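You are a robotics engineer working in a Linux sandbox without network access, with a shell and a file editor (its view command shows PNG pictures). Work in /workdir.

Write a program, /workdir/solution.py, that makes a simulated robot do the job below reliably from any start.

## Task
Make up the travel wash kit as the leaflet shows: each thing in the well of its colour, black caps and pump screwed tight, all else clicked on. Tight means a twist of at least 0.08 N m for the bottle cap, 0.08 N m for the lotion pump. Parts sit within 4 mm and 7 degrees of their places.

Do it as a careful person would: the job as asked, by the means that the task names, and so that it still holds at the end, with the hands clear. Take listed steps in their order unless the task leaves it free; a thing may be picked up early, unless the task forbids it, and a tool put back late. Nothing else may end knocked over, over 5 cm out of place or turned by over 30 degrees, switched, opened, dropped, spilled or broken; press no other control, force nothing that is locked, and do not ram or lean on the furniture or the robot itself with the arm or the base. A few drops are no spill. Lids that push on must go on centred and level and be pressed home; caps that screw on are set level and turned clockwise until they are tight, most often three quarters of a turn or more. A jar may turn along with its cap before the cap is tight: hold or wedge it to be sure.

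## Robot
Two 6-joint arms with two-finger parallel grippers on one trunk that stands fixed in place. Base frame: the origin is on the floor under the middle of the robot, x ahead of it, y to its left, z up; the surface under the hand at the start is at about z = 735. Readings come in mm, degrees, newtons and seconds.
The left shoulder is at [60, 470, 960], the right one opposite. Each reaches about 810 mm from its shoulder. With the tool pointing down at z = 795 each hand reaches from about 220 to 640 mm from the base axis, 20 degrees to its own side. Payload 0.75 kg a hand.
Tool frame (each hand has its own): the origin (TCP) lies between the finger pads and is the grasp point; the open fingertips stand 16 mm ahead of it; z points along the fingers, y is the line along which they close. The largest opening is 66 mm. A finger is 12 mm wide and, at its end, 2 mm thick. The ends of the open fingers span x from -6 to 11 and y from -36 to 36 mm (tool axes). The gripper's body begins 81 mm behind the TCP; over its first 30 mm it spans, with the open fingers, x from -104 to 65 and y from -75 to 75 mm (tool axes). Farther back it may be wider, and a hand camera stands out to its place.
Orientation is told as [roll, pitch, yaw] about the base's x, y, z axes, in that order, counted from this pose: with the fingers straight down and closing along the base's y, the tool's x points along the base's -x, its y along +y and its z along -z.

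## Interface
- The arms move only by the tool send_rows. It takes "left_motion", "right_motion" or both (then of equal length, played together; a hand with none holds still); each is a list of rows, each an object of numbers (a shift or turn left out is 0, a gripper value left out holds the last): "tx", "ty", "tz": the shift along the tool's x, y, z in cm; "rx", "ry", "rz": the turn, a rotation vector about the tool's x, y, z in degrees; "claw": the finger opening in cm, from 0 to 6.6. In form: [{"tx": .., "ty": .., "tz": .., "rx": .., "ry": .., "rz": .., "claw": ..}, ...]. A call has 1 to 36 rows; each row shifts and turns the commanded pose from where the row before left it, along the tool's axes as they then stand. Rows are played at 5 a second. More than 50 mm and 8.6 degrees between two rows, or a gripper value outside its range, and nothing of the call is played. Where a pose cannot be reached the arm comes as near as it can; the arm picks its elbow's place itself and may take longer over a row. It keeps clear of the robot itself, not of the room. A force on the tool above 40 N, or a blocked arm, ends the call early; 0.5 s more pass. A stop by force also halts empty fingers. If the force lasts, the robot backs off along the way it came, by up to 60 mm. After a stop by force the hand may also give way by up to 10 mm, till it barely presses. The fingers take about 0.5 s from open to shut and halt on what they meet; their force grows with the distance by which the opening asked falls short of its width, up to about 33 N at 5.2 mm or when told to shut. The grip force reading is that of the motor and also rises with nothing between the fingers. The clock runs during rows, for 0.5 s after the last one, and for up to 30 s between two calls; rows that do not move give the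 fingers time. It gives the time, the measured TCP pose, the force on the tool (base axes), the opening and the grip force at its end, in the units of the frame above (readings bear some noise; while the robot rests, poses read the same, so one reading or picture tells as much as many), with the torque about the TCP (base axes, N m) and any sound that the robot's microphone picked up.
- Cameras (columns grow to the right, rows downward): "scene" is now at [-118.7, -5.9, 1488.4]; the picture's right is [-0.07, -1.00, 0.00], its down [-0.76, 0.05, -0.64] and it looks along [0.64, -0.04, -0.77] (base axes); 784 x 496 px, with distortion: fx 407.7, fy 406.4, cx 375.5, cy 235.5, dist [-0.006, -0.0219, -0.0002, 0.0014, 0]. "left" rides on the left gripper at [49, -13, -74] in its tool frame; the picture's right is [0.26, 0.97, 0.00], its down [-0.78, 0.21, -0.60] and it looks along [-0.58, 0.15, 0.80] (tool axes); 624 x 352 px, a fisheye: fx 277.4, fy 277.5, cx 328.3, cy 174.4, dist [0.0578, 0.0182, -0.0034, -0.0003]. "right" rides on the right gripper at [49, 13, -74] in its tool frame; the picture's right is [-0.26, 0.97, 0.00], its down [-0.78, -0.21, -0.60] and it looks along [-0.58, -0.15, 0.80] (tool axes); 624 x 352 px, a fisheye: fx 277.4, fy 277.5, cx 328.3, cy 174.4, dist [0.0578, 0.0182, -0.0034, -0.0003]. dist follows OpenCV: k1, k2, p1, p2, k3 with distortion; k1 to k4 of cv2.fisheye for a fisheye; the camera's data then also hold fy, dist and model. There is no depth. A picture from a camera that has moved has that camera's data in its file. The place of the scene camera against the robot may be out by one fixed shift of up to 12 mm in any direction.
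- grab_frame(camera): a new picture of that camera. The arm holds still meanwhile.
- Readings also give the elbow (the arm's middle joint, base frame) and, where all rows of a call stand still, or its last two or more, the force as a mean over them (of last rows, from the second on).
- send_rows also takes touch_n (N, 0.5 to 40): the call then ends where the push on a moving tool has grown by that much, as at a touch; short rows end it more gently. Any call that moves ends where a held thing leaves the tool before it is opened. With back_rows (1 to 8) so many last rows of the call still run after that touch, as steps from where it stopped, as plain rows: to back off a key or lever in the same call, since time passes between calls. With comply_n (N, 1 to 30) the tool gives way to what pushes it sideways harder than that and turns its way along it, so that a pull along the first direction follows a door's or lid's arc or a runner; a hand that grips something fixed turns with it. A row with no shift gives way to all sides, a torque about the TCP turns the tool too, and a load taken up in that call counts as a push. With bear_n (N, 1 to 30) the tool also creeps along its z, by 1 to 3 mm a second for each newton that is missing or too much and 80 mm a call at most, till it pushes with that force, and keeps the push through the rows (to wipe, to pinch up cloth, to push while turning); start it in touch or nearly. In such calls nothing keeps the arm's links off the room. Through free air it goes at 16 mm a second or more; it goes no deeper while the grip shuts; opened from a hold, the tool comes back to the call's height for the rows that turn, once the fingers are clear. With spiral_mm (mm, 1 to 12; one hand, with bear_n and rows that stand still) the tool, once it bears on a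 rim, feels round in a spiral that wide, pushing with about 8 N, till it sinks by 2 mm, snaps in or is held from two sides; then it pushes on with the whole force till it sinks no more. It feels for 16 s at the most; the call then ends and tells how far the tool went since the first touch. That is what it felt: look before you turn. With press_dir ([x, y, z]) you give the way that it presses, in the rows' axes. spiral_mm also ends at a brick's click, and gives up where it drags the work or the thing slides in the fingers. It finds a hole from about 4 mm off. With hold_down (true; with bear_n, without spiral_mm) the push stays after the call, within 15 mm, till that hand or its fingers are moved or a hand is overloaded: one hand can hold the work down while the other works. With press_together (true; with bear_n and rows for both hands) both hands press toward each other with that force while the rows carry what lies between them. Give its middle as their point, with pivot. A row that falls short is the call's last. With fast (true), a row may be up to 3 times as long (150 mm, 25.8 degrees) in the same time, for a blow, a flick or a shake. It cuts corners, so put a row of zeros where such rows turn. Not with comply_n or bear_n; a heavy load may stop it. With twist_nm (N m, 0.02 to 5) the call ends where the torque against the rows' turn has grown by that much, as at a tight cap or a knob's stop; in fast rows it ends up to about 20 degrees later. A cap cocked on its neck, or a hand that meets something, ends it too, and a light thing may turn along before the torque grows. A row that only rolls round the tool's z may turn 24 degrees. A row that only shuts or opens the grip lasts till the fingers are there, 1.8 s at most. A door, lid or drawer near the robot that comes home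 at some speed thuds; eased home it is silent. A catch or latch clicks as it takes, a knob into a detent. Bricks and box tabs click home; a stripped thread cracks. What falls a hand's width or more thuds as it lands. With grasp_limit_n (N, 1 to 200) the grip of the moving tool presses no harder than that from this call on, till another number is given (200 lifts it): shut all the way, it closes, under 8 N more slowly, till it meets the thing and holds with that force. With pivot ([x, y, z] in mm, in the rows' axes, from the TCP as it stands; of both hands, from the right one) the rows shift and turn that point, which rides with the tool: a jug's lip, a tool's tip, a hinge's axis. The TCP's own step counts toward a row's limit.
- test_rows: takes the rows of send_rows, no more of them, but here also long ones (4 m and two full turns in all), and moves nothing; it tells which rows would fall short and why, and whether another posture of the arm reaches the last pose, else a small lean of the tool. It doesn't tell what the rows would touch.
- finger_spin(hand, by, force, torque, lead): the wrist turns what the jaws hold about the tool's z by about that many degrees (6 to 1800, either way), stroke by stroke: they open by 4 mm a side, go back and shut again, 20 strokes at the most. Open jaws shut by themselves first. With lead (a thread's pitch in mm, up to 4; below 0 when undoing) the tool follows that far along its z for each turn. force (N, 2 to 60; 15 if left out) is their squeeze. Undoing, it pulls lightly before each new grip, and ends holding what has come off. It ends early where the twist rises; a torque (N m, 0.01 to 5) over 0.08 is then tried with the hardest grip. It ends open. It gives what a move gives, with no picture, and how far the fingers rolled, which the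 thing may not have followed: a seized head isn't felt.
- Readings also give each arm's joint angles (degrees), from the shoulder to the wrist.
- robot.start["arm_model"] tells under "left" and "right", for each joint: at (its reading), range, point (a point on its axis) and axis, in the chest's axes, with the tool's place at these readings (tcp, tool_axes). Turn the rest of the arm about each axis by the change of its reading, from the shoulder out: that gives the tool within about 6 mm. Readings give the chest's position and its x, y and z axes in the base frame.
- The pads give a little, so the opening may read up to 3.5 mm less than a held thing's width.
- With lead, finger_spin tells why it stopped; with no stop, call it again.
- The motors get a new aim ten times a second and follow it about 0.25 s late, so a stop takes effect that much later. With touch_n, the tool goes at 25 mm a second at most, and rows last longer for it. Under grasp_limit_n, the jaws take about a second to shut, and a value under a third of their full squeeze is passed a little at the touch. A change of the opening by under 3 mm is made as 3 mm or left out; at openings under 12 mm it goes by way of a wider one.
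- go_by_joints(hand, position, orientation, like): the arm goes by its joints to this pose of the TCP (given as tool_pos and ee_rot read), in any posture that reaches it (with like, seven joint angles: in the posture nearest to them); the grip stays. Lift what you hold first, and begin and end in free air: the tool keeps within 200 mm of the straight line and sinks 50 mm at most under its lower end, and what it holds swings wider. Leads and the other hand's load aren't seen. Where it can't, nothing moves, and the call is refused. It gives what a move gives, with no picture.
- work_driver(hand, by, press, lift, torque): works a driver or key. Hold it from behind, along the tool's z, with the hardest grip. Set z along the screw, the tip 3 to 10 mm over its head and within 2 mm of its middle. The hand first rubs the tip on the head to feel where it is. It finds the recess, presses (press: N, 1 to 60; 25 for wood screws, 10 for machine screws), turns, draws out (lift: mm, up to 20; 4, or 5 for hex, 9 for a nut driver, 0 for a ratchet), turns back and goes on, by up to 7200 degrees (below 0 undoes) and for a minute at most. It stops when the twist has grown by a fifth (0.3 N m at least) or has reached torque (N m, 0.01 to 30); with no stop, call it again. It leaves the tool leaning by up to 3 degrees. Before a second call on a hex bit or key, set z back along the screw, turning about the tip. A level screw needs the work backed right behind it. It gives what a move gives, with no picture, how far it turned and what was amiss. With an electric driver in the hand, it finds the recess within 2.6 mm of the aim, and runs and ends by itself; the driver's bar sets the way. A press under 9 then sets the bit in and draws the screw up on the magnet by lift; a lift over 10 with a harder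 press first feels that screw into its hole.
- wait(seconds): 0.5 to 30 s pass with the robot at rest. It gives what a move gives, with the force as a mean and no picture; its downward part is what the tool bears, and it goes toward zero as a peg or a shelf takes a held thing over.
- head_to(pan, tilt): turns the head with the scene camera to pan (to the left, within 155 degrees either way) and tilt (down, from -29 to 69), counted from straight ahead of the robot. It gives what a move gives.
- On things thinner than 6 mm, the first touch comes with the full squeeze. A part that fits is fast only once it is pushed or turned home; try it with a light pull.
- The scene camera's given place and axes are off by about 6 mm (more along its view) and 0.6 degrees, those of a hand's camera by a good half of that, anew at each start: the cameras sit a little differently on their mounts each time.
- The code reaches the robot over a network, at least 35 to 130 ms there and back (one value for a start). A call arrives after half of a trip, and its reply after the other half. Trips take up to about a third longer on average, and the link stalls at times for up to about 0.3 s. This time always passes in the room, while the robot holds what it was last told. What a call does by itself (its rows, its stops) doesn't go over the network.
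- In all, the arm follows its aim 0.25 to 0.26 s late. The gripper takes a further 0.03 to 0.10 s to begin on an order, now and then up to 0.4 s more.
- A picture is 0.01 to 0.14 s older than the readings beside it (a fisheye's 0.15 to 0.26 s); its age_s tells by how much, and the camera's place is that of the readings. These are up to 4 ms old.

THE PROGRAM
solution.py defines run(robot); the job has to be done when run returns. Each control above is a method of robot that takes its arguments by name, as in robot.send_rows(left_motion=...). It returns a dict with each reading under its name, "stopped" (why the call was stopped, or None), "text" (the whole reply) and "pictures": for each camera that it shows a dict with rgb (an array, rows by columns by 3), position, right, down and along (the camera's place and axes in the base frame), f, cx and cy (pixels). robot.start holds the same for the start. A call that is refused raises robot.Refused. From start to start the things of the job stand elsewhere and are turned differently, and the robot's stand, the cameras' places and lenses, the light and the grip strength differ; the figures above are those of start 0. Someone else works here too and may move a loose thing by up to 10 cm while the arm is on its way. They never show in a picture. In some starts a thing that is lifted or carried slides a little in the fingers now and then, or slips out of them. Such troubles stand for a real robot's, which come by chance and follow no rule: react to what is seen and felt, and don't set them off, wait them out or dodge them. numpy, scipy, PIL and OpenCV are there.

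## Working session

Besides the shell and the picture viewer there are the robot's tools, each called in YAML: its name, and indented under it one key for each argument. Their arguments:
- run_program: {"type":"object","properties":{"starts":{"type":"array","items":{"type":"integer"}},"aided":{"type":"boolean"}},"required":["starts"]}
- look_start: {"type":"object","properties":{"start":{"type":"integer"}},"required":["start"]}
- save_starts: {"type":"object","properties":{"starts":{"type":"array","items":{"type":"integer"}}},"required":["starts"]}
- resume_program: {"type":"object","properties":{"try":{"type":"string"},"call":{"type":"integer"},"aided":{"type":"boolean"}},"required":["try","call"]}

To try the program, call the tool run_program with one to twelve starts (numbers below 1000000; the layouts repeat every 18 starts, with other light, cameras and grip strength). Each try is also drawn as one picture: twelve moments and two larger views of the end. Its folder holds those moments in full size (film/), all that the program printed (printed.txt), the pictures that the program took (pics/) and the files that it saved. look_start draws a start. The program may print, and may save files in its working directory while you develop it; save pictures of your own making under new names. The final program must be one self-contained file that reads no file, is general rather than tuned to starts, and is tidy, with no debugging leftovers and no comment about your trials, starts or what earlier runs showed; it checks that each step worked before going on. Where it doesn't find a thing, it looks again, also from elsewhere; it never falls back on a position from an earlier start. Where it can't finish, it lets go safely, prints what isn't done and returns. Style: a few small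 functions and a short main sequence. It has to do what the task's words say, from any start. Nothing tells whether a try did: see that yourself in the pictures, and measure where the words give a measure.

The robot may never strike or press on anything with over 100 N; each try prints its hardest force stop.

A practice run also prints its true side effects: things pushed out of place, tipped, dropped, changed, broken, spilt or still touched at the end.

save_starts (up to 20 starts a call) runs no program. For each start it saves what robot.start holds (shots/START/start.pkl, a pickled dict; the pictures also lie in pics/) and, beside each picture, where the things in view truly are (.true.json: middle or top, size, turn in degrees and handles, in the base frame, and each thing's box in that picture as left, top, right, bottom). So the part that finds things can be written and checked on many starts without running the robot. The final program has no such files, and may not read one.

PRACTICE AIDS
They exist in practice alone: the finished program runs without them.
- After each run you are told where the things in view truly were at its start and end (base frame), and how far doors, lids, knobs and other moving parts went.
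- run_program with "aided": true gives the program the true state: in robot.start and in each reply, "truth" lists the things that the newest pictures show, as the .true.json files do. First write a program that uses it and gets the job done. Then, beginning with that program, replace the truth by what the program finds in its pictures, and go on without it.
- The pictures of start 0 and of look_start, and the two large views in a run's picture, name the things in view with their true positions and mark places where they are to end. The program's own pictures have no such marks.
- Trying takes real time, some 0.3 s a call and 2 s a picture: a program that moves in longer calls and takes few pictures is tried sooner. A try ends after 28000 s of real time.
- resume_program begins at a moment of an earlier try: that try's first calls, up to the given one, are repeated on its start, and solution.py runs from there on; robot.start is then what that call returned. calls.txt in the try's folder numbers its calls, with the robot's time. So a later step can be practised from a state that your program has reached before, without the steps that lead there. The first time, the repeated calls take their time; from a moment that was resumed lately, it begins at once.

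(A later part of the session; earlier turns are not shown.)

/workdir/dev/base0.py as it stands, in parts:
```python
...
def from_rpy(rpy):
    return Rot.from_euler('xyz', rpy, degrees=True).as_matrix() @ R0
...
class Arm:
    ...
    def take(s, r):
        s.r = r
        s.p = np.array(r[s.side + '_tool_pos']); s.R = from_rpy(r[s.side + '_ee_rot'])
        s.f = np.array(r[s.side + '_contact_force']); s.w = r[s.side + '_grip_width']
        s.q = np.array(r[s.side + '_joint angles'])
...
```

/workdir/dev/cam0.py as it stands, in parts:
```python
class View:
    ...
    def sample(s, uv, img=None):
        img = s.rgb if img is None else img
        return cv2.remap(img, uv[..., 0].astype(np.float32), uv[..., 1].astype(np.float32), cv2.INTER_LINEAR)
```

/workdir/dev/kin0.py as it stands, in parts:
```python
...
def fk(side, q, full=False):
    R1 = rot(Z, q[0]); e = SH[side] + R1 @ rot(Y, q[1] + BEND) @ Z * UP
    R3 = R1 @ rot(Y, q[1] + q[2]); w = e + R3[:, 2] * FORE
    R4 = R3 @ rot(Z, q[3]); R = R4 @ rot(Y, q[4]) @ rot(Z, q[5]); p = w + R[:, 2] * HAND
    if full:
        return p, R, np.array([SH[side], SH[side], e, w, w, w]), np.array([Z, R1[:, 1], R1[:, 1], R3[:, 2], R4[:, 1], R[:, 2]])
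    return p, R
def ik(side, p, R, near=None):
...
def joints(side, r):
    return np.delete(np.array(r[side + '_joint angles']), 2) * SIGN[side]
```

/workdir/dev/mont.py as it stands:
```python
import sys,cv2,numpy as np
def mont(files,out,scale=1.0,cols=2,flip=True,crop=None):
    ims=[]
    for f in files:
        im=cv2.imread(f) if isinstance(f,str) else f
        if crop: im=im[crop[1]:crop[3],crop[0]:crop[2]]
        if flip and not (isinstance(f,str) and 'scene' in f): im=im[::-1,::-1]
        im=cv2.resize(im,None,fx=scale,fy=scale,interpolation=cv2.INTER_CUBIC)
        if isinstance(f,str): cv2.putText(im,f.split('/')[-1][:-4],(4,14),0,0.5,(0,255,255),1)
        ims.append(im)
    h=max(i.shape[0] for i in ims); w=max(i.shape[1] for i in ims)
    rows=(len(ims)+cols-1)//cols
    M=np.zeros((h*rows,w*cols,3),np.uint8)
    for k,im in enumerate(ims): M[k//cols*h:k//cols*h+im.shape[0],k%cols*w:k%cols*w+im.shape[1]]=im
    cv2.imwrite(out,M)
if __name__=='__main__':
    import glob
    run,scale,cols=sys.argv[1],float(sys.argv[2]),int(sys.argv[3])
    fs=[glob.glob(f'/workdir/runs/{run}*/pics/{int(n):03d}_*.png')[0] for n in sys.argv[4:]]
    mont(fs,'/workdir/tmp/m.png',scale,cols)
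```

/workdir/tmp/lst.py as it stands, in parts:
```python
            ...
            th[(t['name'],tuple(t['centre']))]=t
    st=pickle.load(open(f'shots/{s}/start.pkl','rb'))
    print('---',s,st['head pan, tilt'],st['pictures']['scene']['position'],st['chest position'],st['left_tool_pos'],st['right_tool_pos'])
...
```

```bash
cd /workdir
cat > dev/a5.py <<'E'
import sys; sys.path.insert(0,'dev')
for f in ('base0','kin0','cam0','fit0'): exec(open(f'dev/{f}.py').read())
from mont import mont
LOG=pickle.load(open(f'runs/005_start0/log.pkl','rb'))
P=[d for k,d in LOG if k=='pic']
im=lambda d:list(d['pictures'].values())[0]['rgb'][:,:,::-1].copy()
print([(i,d['tag']) for i,d in enumerate(P) if d['tag'] not in ('caddy','finger')][::3])
for d in P:
    for t in d['truth']:
        if t['name'].startswith('toothbrush') and 'handle' not in t['name']: last=t; print(t) if t['name'] not in globals() else 0; globals()[t['name']]=1
H=[d for d in P if d['tag']=='hand']
a=[im(H[0])[::-1,::-1],im(H[2])[::-1,::-1]]+[cv2.resize(im(H[i])[60:300,280:700],(624,352)) for i in (1,3)]
mont(a,'tmp/m1.png',1.3,2,False)
F=[d for d in P if d['tag']=='finger']
mont([im(d) for d in (F[0],F[2],F[5],F[7],F[9],F[12])],'tmp/m2.png',.9,3)
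E
python3 dev/a5.py
```

```text
[(0, 'scene'), (18, 'shampoo bottle'), (21, 'conditioner bottle'), (24, 'bottle nozzle'), (27, 'bottle cap'), (30, 'bottle nozzle'), (33, 'bottle cap'), (36, 'pot lid'), (39, 'pot lid'), (57, 'lotion bottle'), (60, 'day cream pot'), (63, 'night cream pot'), (66, 'toothbrush handle'), (69, 'lip balm'), (72, 'lotion pump'), (75, 'pump cover'), (78, 'head'), (81, 'tube'), (84, 'hand')]
```

View /workdir/tmp/m1.png

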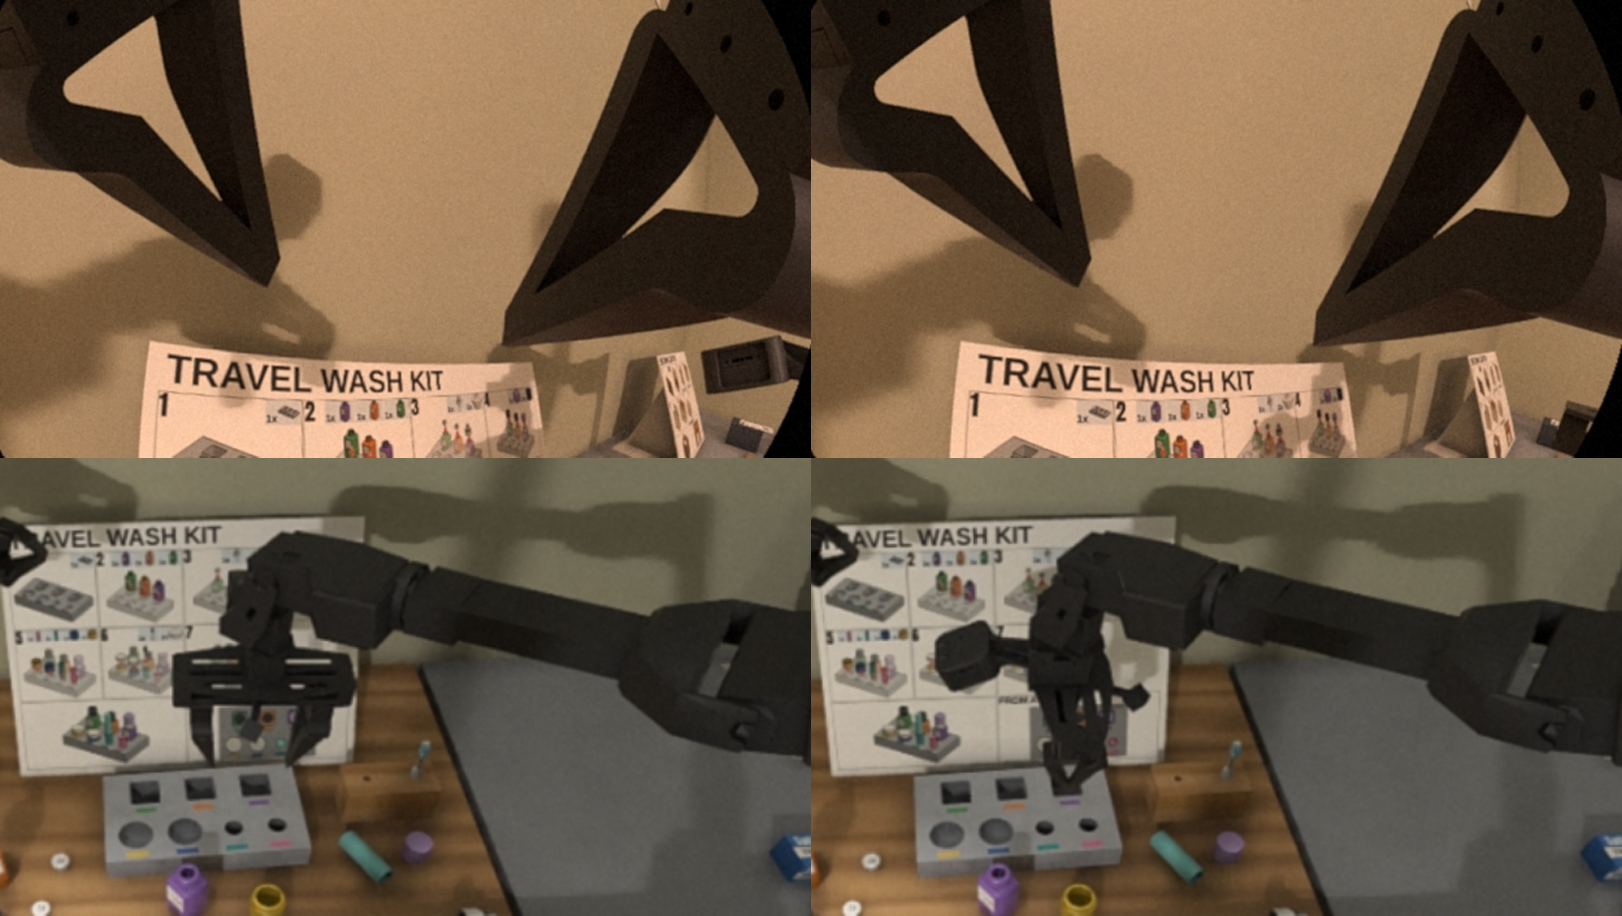

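View /workdir/tmp/m2.png

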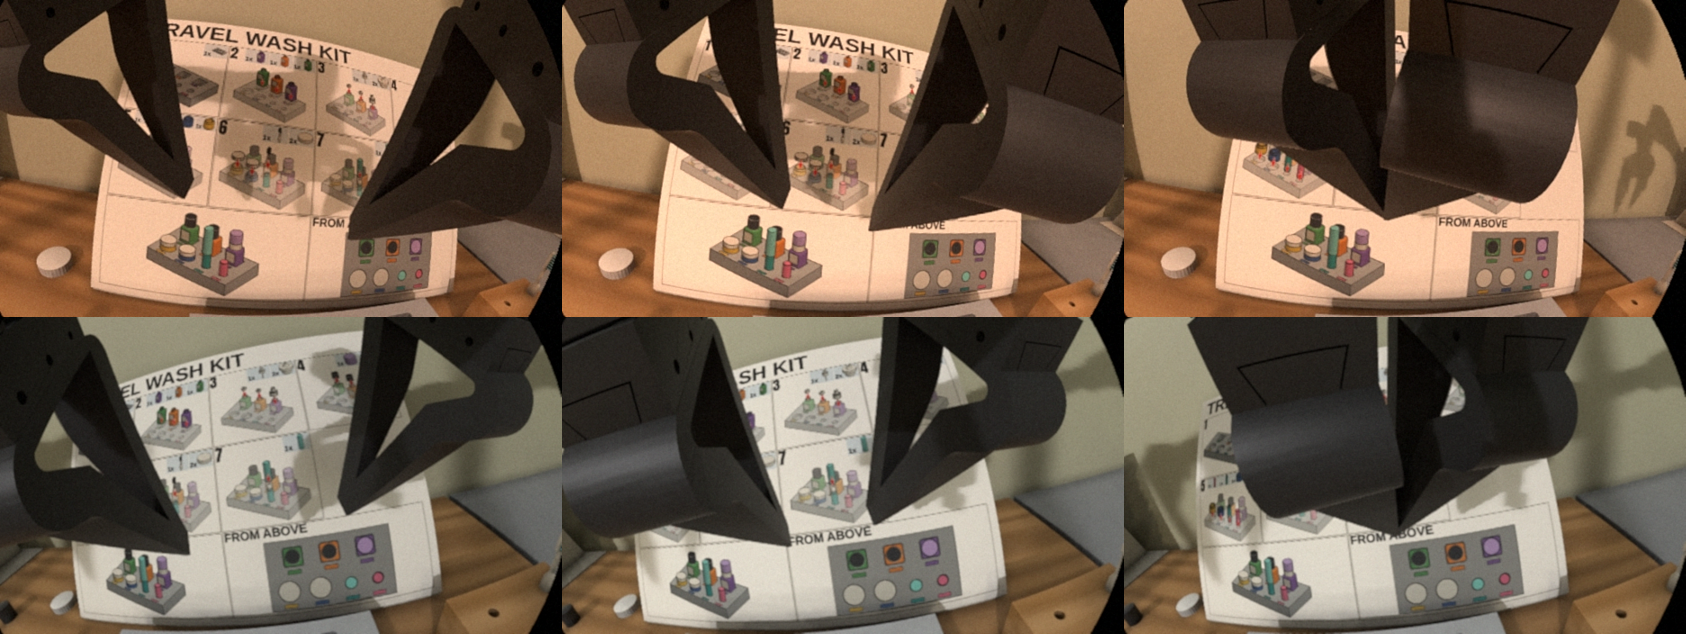

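```bash
cd /workdir; cat > dev/a6.py <<'E'
import sys; sys.path.insert(0,'dev')
for f in ('base0','kin0','cam0','fit0'): exec(open(f'dev/{f}.py').read())
from mont import mont
LOG=pickle.load(open(f'runs/005_start0/log.pkl','rb'))
P=[d for k,d in LOG if k=='pic']
def crop(i,c,half=45):
    v=View(list(P[i]['pictures'].values())[0]); uv=v.pix(np.array(c,float))
    h=half*277/np.linalg.norm(v.p-c)
    return cv2.warpAffine(v.rgb[:,:,::-1].copy(),np.array([[-h/130,0,uv[0]+h],[0,-h/130,uv[1]+h]]),(260,260),flags=cv2.INTER_CUBIC|cv2.WARP_INVERSE_MAP)
T={'21':([396,172,785],45),'24':([348,114,743],25),'33':([335,167,747],28),'36':([296,273,740],32),'57':([341,-44,785],45),'60':([336,-131,750],32),'66':([251,-304,780],40),'69':([265,-1,775],40),'72':([298,-332,750],50),'75':([404,-314,747],30),'78':([480,-323,809],40),'81':([400,-245,746],50)}
ims=[crop(int(i)+k,*v) for i,v in T.items() for k in range(3)]
mont(ims,'tmp/m1.png',1,6,False)
E
python3 dev/a6.py
```

```text
(no output)
```

View /workdir/tmp/m1.png

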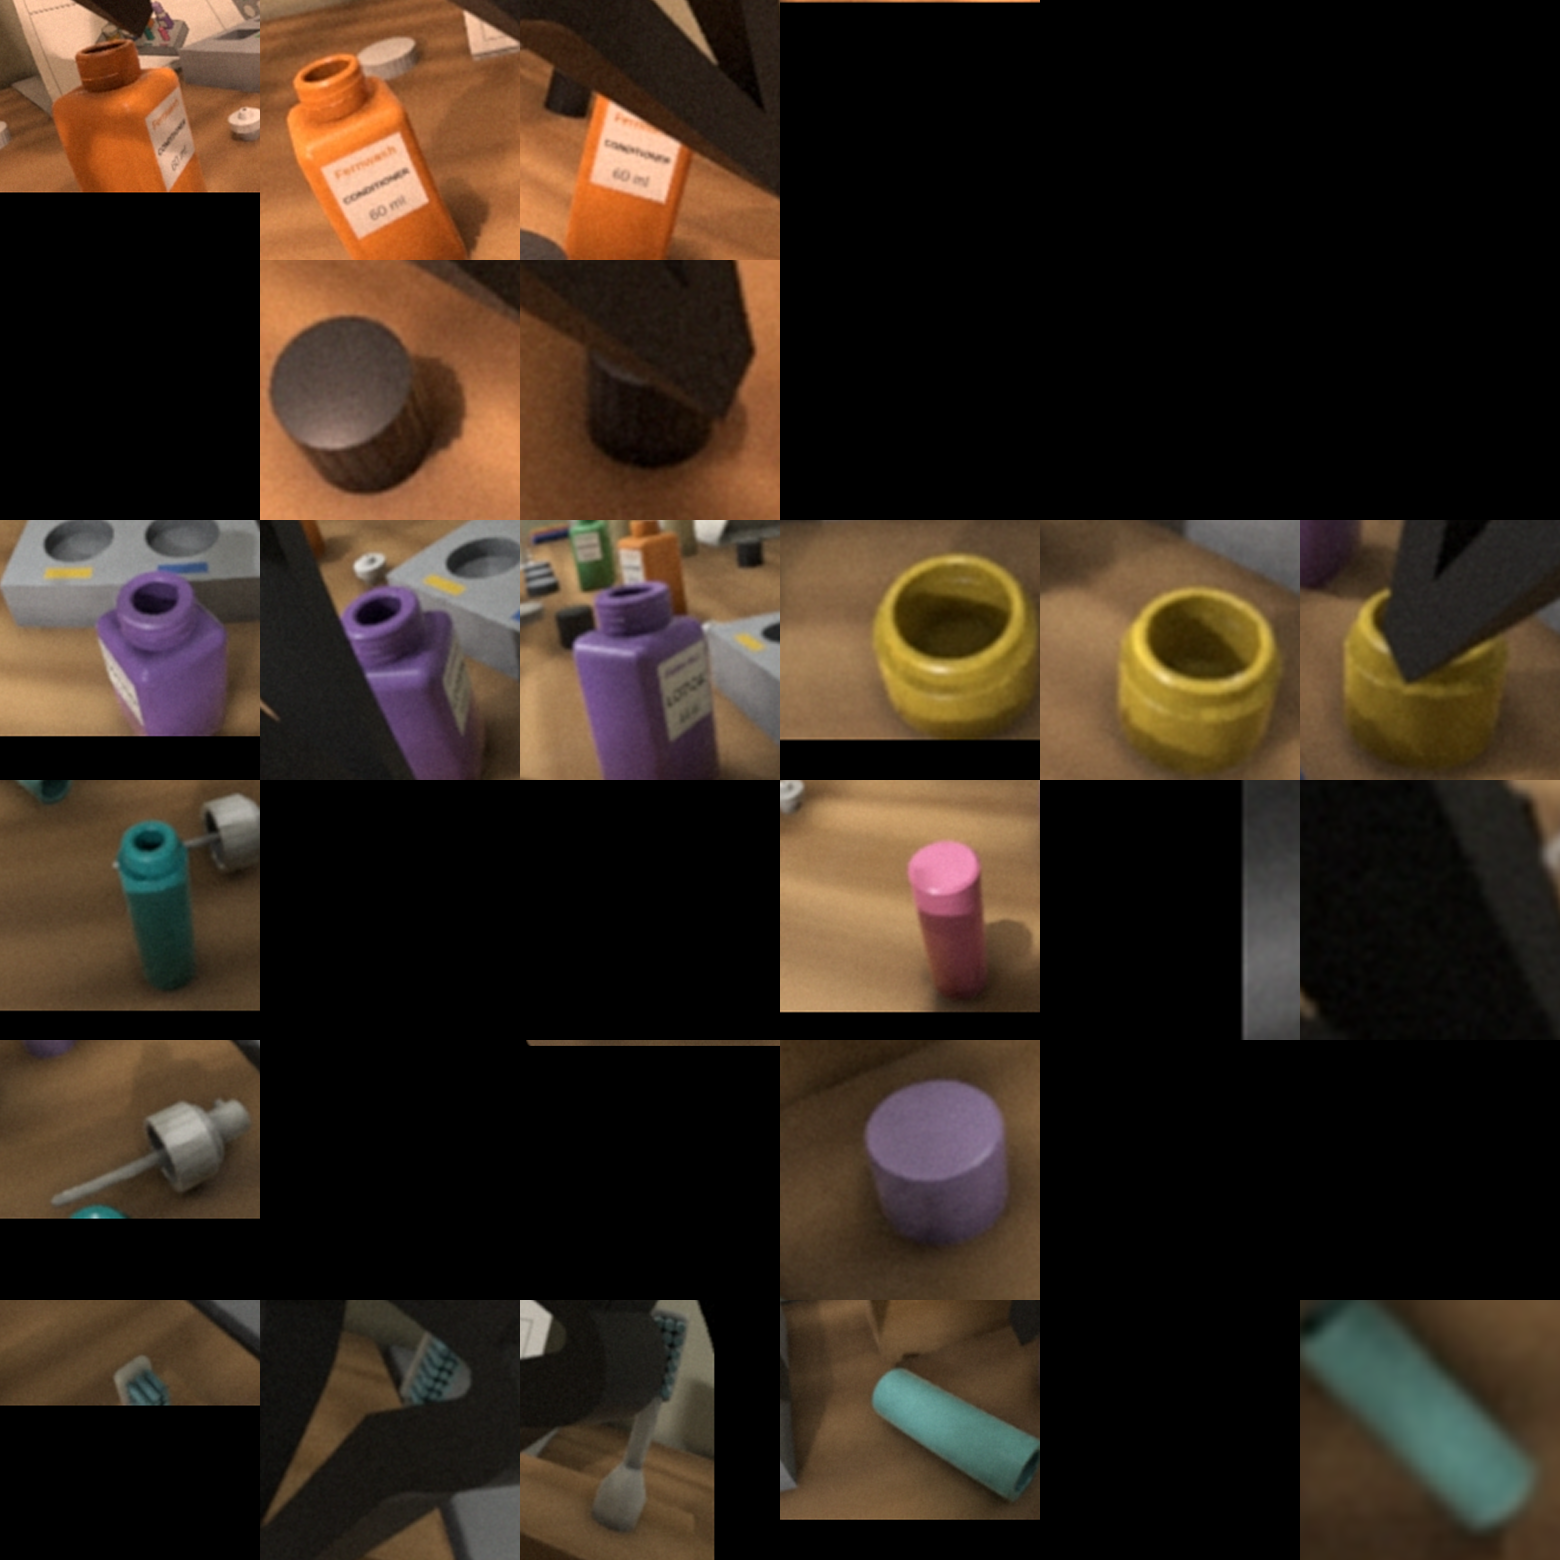

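```bash
cd /workdir; cat > dev/a7.py <<'E'
import sys; sys.path.insert(0,'dev')
for f in ('base0','kin0','cam0','fit0'): exec(open(f'dev/{f}.py').read())
from mont import mont
ims=[]
for s in range(18):
    st=pickle.load(open(f'shots/{s}/start.pkl','rb')); v=View(st['pictures']['scene'])
    y,x=np.meshgrid(np.arange(620,-520,-2.2),np.arange(880,180,-2.2))
    im=v.sample(v.pix(np.stack([x,y,0*x+735],-1)))[:,:,::-1].copy()
    cv2.putText(im,str(s),(4,14),0,0.5,(0,255,255),1)
    for k in (400,0,-400): cv2.line(im,(int((620-k)/2.2),310),(int((620-k)/2.2),318),(0,255,255))
    for k in (300,500,700): cv2.line(im,(0,int((880-k)/2.2)),(8,int((880-k)/2.2)),(0,255,255))
    ims.append(im)
mont(ims[:9],'tmp/m1.png',1,3,False);mont(ims[9:],'tmp/m2.png',1,3,False)
E
python3 dev/a7.py
```

```text
(no output)
```

View /workdir/tmp/m1.png

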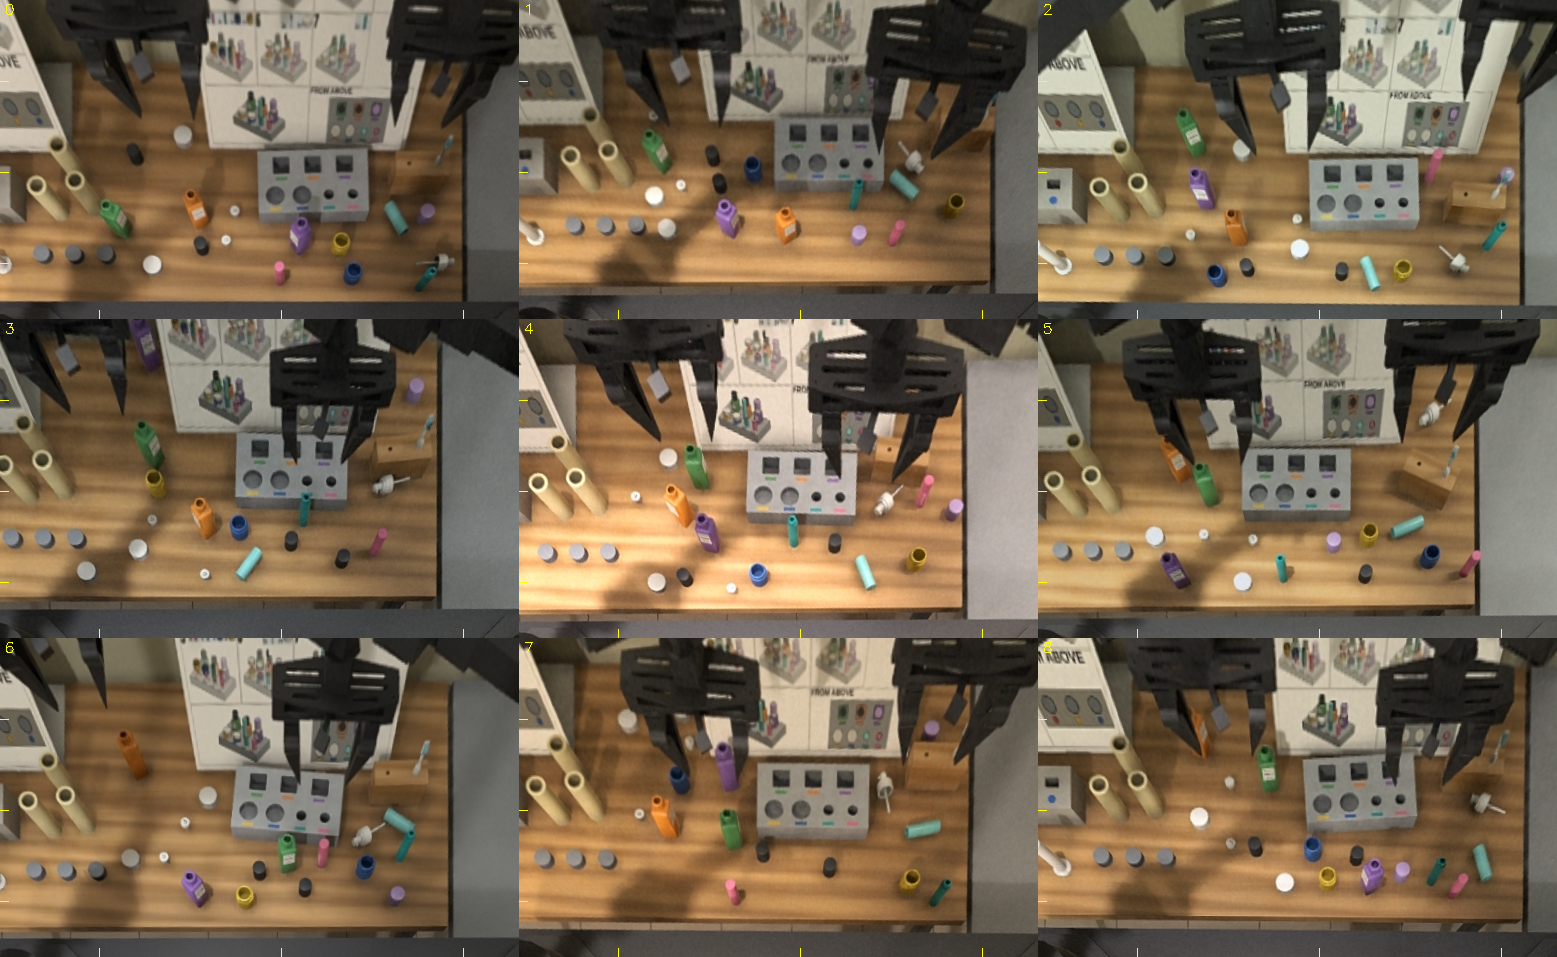

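View /workdir/tmp/m2.png

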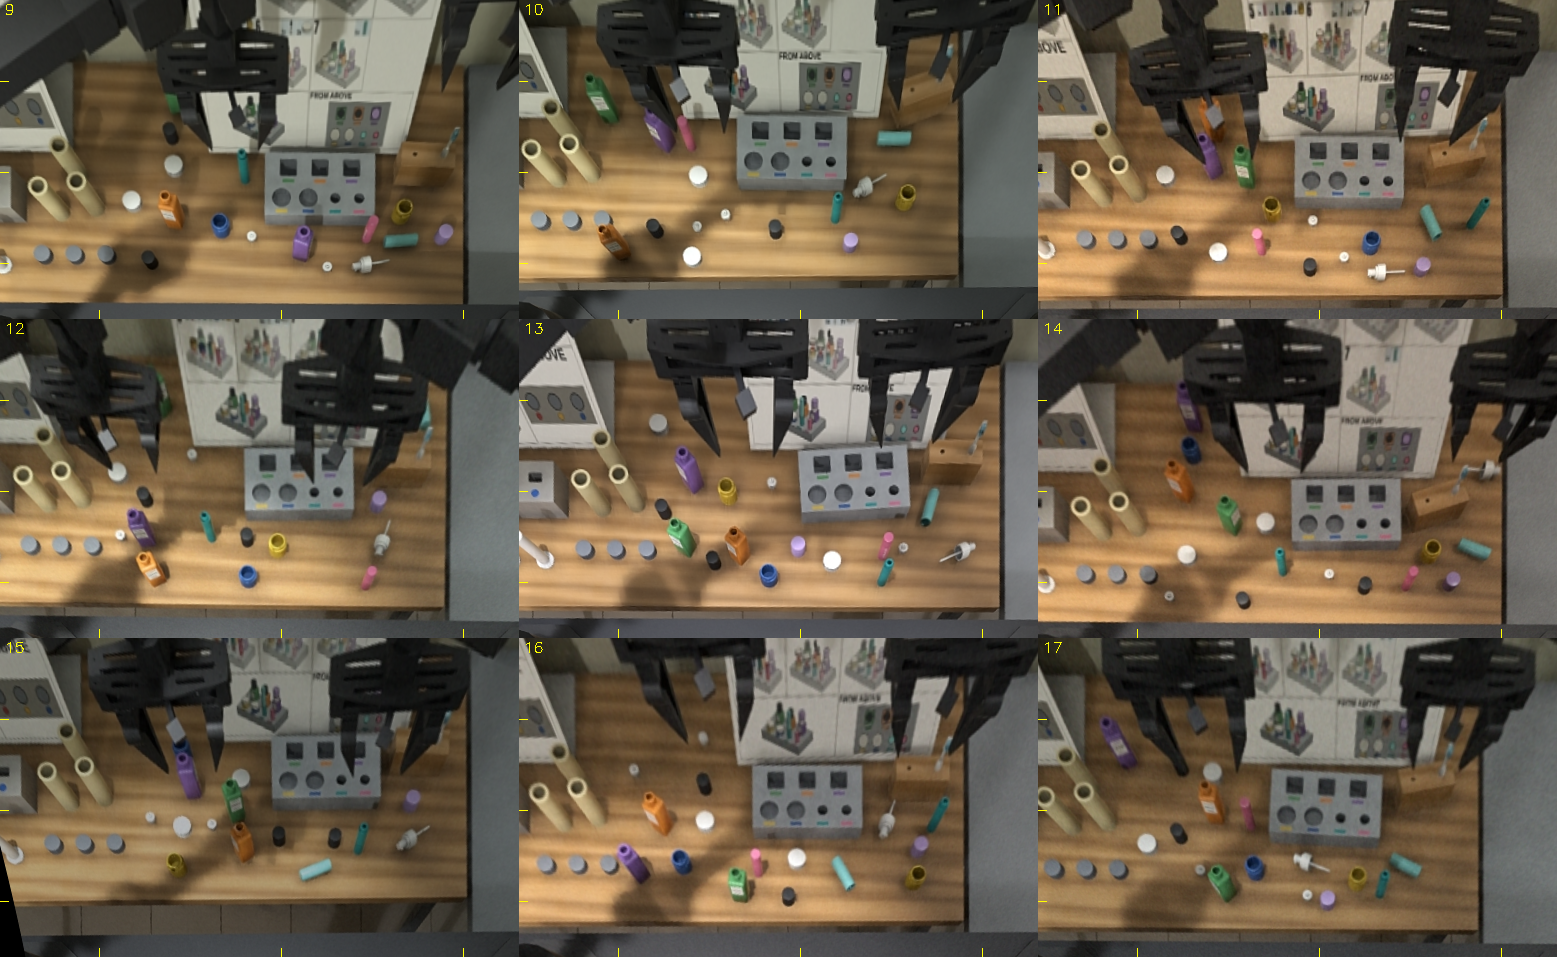

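```bash
cd /workdir; cat > dev/a8.py <<'E'
import sys; sys.path.insert(0,'dev')
for f in ('base0','kin0','cam0','fit0'): exec(open(f'dev/{f}.py').read())
np.set_printoptions(precision=2, suppress=True, linewidth=200)
runs=['004_start0','004_start1','004_start2','004_start5','005_start0']
M={}
for r in runs:
    LOG=pickle.load(open(f'runs/{r}/log.pkl','rb'))
    M[r]=[d for k,d in LOG if k=='move']
allm=[d for r in runs for d in M[r]][::2]
def f(x):
    global UP,FORE,HAND,BEND
    UP,FORE,HAND,BEND=x[:4]
    return np.concatenate([fk(d['side'],joints(d['side'],d['r']))[0]+x[4:7]*[1,1 if d['side']=='left' else -1,1]-d['r'][d['side']+'_tool_pos'] for d in allm])
s=least_squares(f,[305.94,300,200,11.31,0,0,0]); print(s.x,s.fun.reshape(-1,3).std(0))
s=least_squares(lambda x:f(np.r_[305.94,300,x[0],11.31,0,0,0]),[200.]); print(s.x,s.fun.reshape(-1,3).std(0))
for r in runs:
  for side in ('left','right'):
    rows=[];prev=None
    for d in M[r]:
        if d['side']!=side: continue
        q=ik(side,np.array(d['r'][side+'_tool_pos']),from_rpy(d['r'][side+'_ee_rot']),joints(side,d['r'])); qc=ik(side,d['cp'],d['cR'],q)
        if prev is not None and d['tag'] not in('up','over','see') and abs(q[4])>15:
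            p0,R_0=fk(side,prev); t=.97; rv=Rot.from_matrix(R_0.T@d['cR']).as_rotvec()
            qb=ik(side,p0+(d['cp']-p0)*t,R_0@Rot.from_rotvec(rv*t).as_matrix(),q)
            p,R,O,A=fk(side,q,True)
            ms=[(O[1]+O[2])/2,(O[2]+O[3])/2,(O[3]+p)/2]
            g=np.array([sum(np.cross(m-O[j],-Z*9.81)@A[j]/1000 for k,m in enumerate(ms) if k>=(0,0,1,2,2,2)[j]) for j in range(6)])
            rows.append((q-qc,(qc-qb)/.03,qc-prev,g))
        prev=qc
    e,v,dq,g=map(np.array,zip(*rows)); out=[]
    for j in range(6):
        ok=(np.abs(dq[:,j])>4)&(np.sign(v[:,j])==np.sign(dq[:,j]))&(np.abs(v[:,j])>3); sg=np.sign(v[ok,j])
        Am=np.c_[sg*0+1,-sg] if j not in(1,2) else np.c_[sg*0+1,-sg,g[ok,j]-g[:,j].mean(),-sg*(g[ok,j]-g[:,j].mean())]
        x=np.linalg.lstsq(Am,e[ok,j],rcond=None)[0]; out.append(f'{x} {np.std(Am@x-e[ok,j]):.2f}')
    print(r[-6:],side[0],' | '.join(out),np.round(g.mean(0)[1:3],1))
E
python3 dev/a8.py
```

```text
[305.84 300.07 199.66  11.24  -0.03   0.02  -0.  ] [0.27 0.23 0.33]
[199.48] [0.27 0.32 0.34]
start0 l [ 0.13 -0.09] 0.24 | [0.73 0.84 0.01 0.16] 0.11 | [-0.04  0.37  0.16 -0.67] 0.23 | [0.   0.06] 0.13 | [0.15 0.15] 0.24 | [0.04 0.01] 0.27 [9.  4.3]
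start0 r [-0.07  0.14] 0.23 | [ 0.45  1.11  0.2  -0.01] 0.13 | [-0.16  0.33 -0.27 -0.31] 0.34 | [-0.14  0.19] 0.24 | [0.31 0.26] 0.36 | [0.01 0.2 ] 0.35 [8.3 4.2]
start1 l [0.07 0.09] 0.16 | [0.53 1.14 0.19 0.03] 0.07 | [ 0.15  0.51 -0.77 -0.86] 0.15 | [-0.06  0.06] 0.18 | [0.09 0.2 ] 0.25 | [0.09 0.28] 0.29 [8.9 4.3]
start1 r [-0.1   0.07] 0.17 | [ 0.5   1.18  0.24 -0.03] 0.08 | [-0.05  0.53 -0.87 -0.88] 0.25 | [0.57 0.04] 0.35 | [0.34 0.26] 0.18 | [-0.34  0.11] 0.31 [8.7 4.3]
start2 l [ 0.15 -0.03] 0.32 | [0.31 1.18 0.15 0.02] 0.16 | [-0.27  0.03  0.54  1.6 ] 0.25 | [-0.2   0.06] 0.22 | [0.14 0.11] 0.31 | [0.1  0.19] 0.36 [8.8 4.3]
start2 r [0.03 0.18] 0.15 | [0.66 1.13 0.24 0.17] 0.17 | [ 0.02  0.44 -0.7   0.71] 0.11 | [-0.21  0.02] 0.15 | [0.05 0.16] 0.16 | [0.28 0.25] 0.37 [8.  4.2]
start5 l [0.01 0.09] 0.21 | [0.38 1.14 0.13 0.08] 0.15 | [ 0.29  0.51 -0.03 -0.04] 0.22 | [-0.05 -0.19] 0.30 | [-0.16  0.31] 0.20 | [-0.18  0.07] 0.37 [8.5 4.3]
start5 r [-0.09  0.08] 0.11 | [0.49 1.02 0.16 0.08] 0.19 | [ 0.15  0.32  0.33 -1.18] 0.23 | [-0.02  0.15] 0.25 | [0.11 0.09] 0.27 | [-0.    0.24] 0.26 [8.8 4.3]
start0 l [-7.15  3.69] 10.84 | [ 3.91 -0.4  -0.39 -0.5 ] 7.48 | [-6.62  8.58 -8.85  4.65] 20.65 | [14.59  4.74] 27.26 | [0.85 7.34] 23.49 | [-33.51  -6.95] 35.83 [9.1 4.1]
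start0 r [0.07 0.07] 0.14 | [0.24 1.01 0.15 0.09] 0.19 | [ 0.74  0.86 -0.94 -1.04] 0.25 | [ 0.03 -0.27] 0.73 | [-0.01  0.2 ] 0.33 | [ 0.17 -0.25] 0.76 [7.2 3.8]
```

```bash
cd /workdir
cat > dev/a9.py <<'E'
import sys; sys.path.insert(0,'dev')
for f in ('base0','kin0','cam0','fit0'): exec(open(f'dev/{f}.py').read())
from mont import mont
LOG=pickle.load(open(f'runs/005_start0/log.pkl','rb'))
F=[(LOG[i-1][1],d) for i,(k,d) in enumerate(LOG) if k=='pic' and d['tag']=='finger']
print([m['r'][m['side']+'_grip_width'] for m,d in F])
ims=[]
for m,d in (F[7],F[9],F[10]):
    im=d['pictures']['right']['rgb'][:,:,::-1]; im=(255*(im/255.)**.6).astype(np.uint8)
    im=cv2.resize(im,None,fx=2,fy=2,interpolation=cv2.INTER_CUBIC)
    for x in range(0,624,50):
        for y in range(0,352,50):
            cv2.drawMarker(im,(2*x,2*y),(0,255,255),0,6,1)
            if y==50: cv2.putText(im,str(x),(2*x+3,2*y-3),0,.4,(0,255,255))
            if x==50: cv2.putText(im,str(y),(2*x+3,2*y+13),0,.4,(0,255,0))
    ims.append(im)
mont(ims[:2],'tmp/m1.png',1,1,False)
E
python3 dev/a9.py
```

```text
[66.0, 49.9, 34.0, 19.9, 7.9, 0.0, 65.8, 66.0, 49.9, 34.0, 19.9, 7.9, 0.0, 66.0]
```

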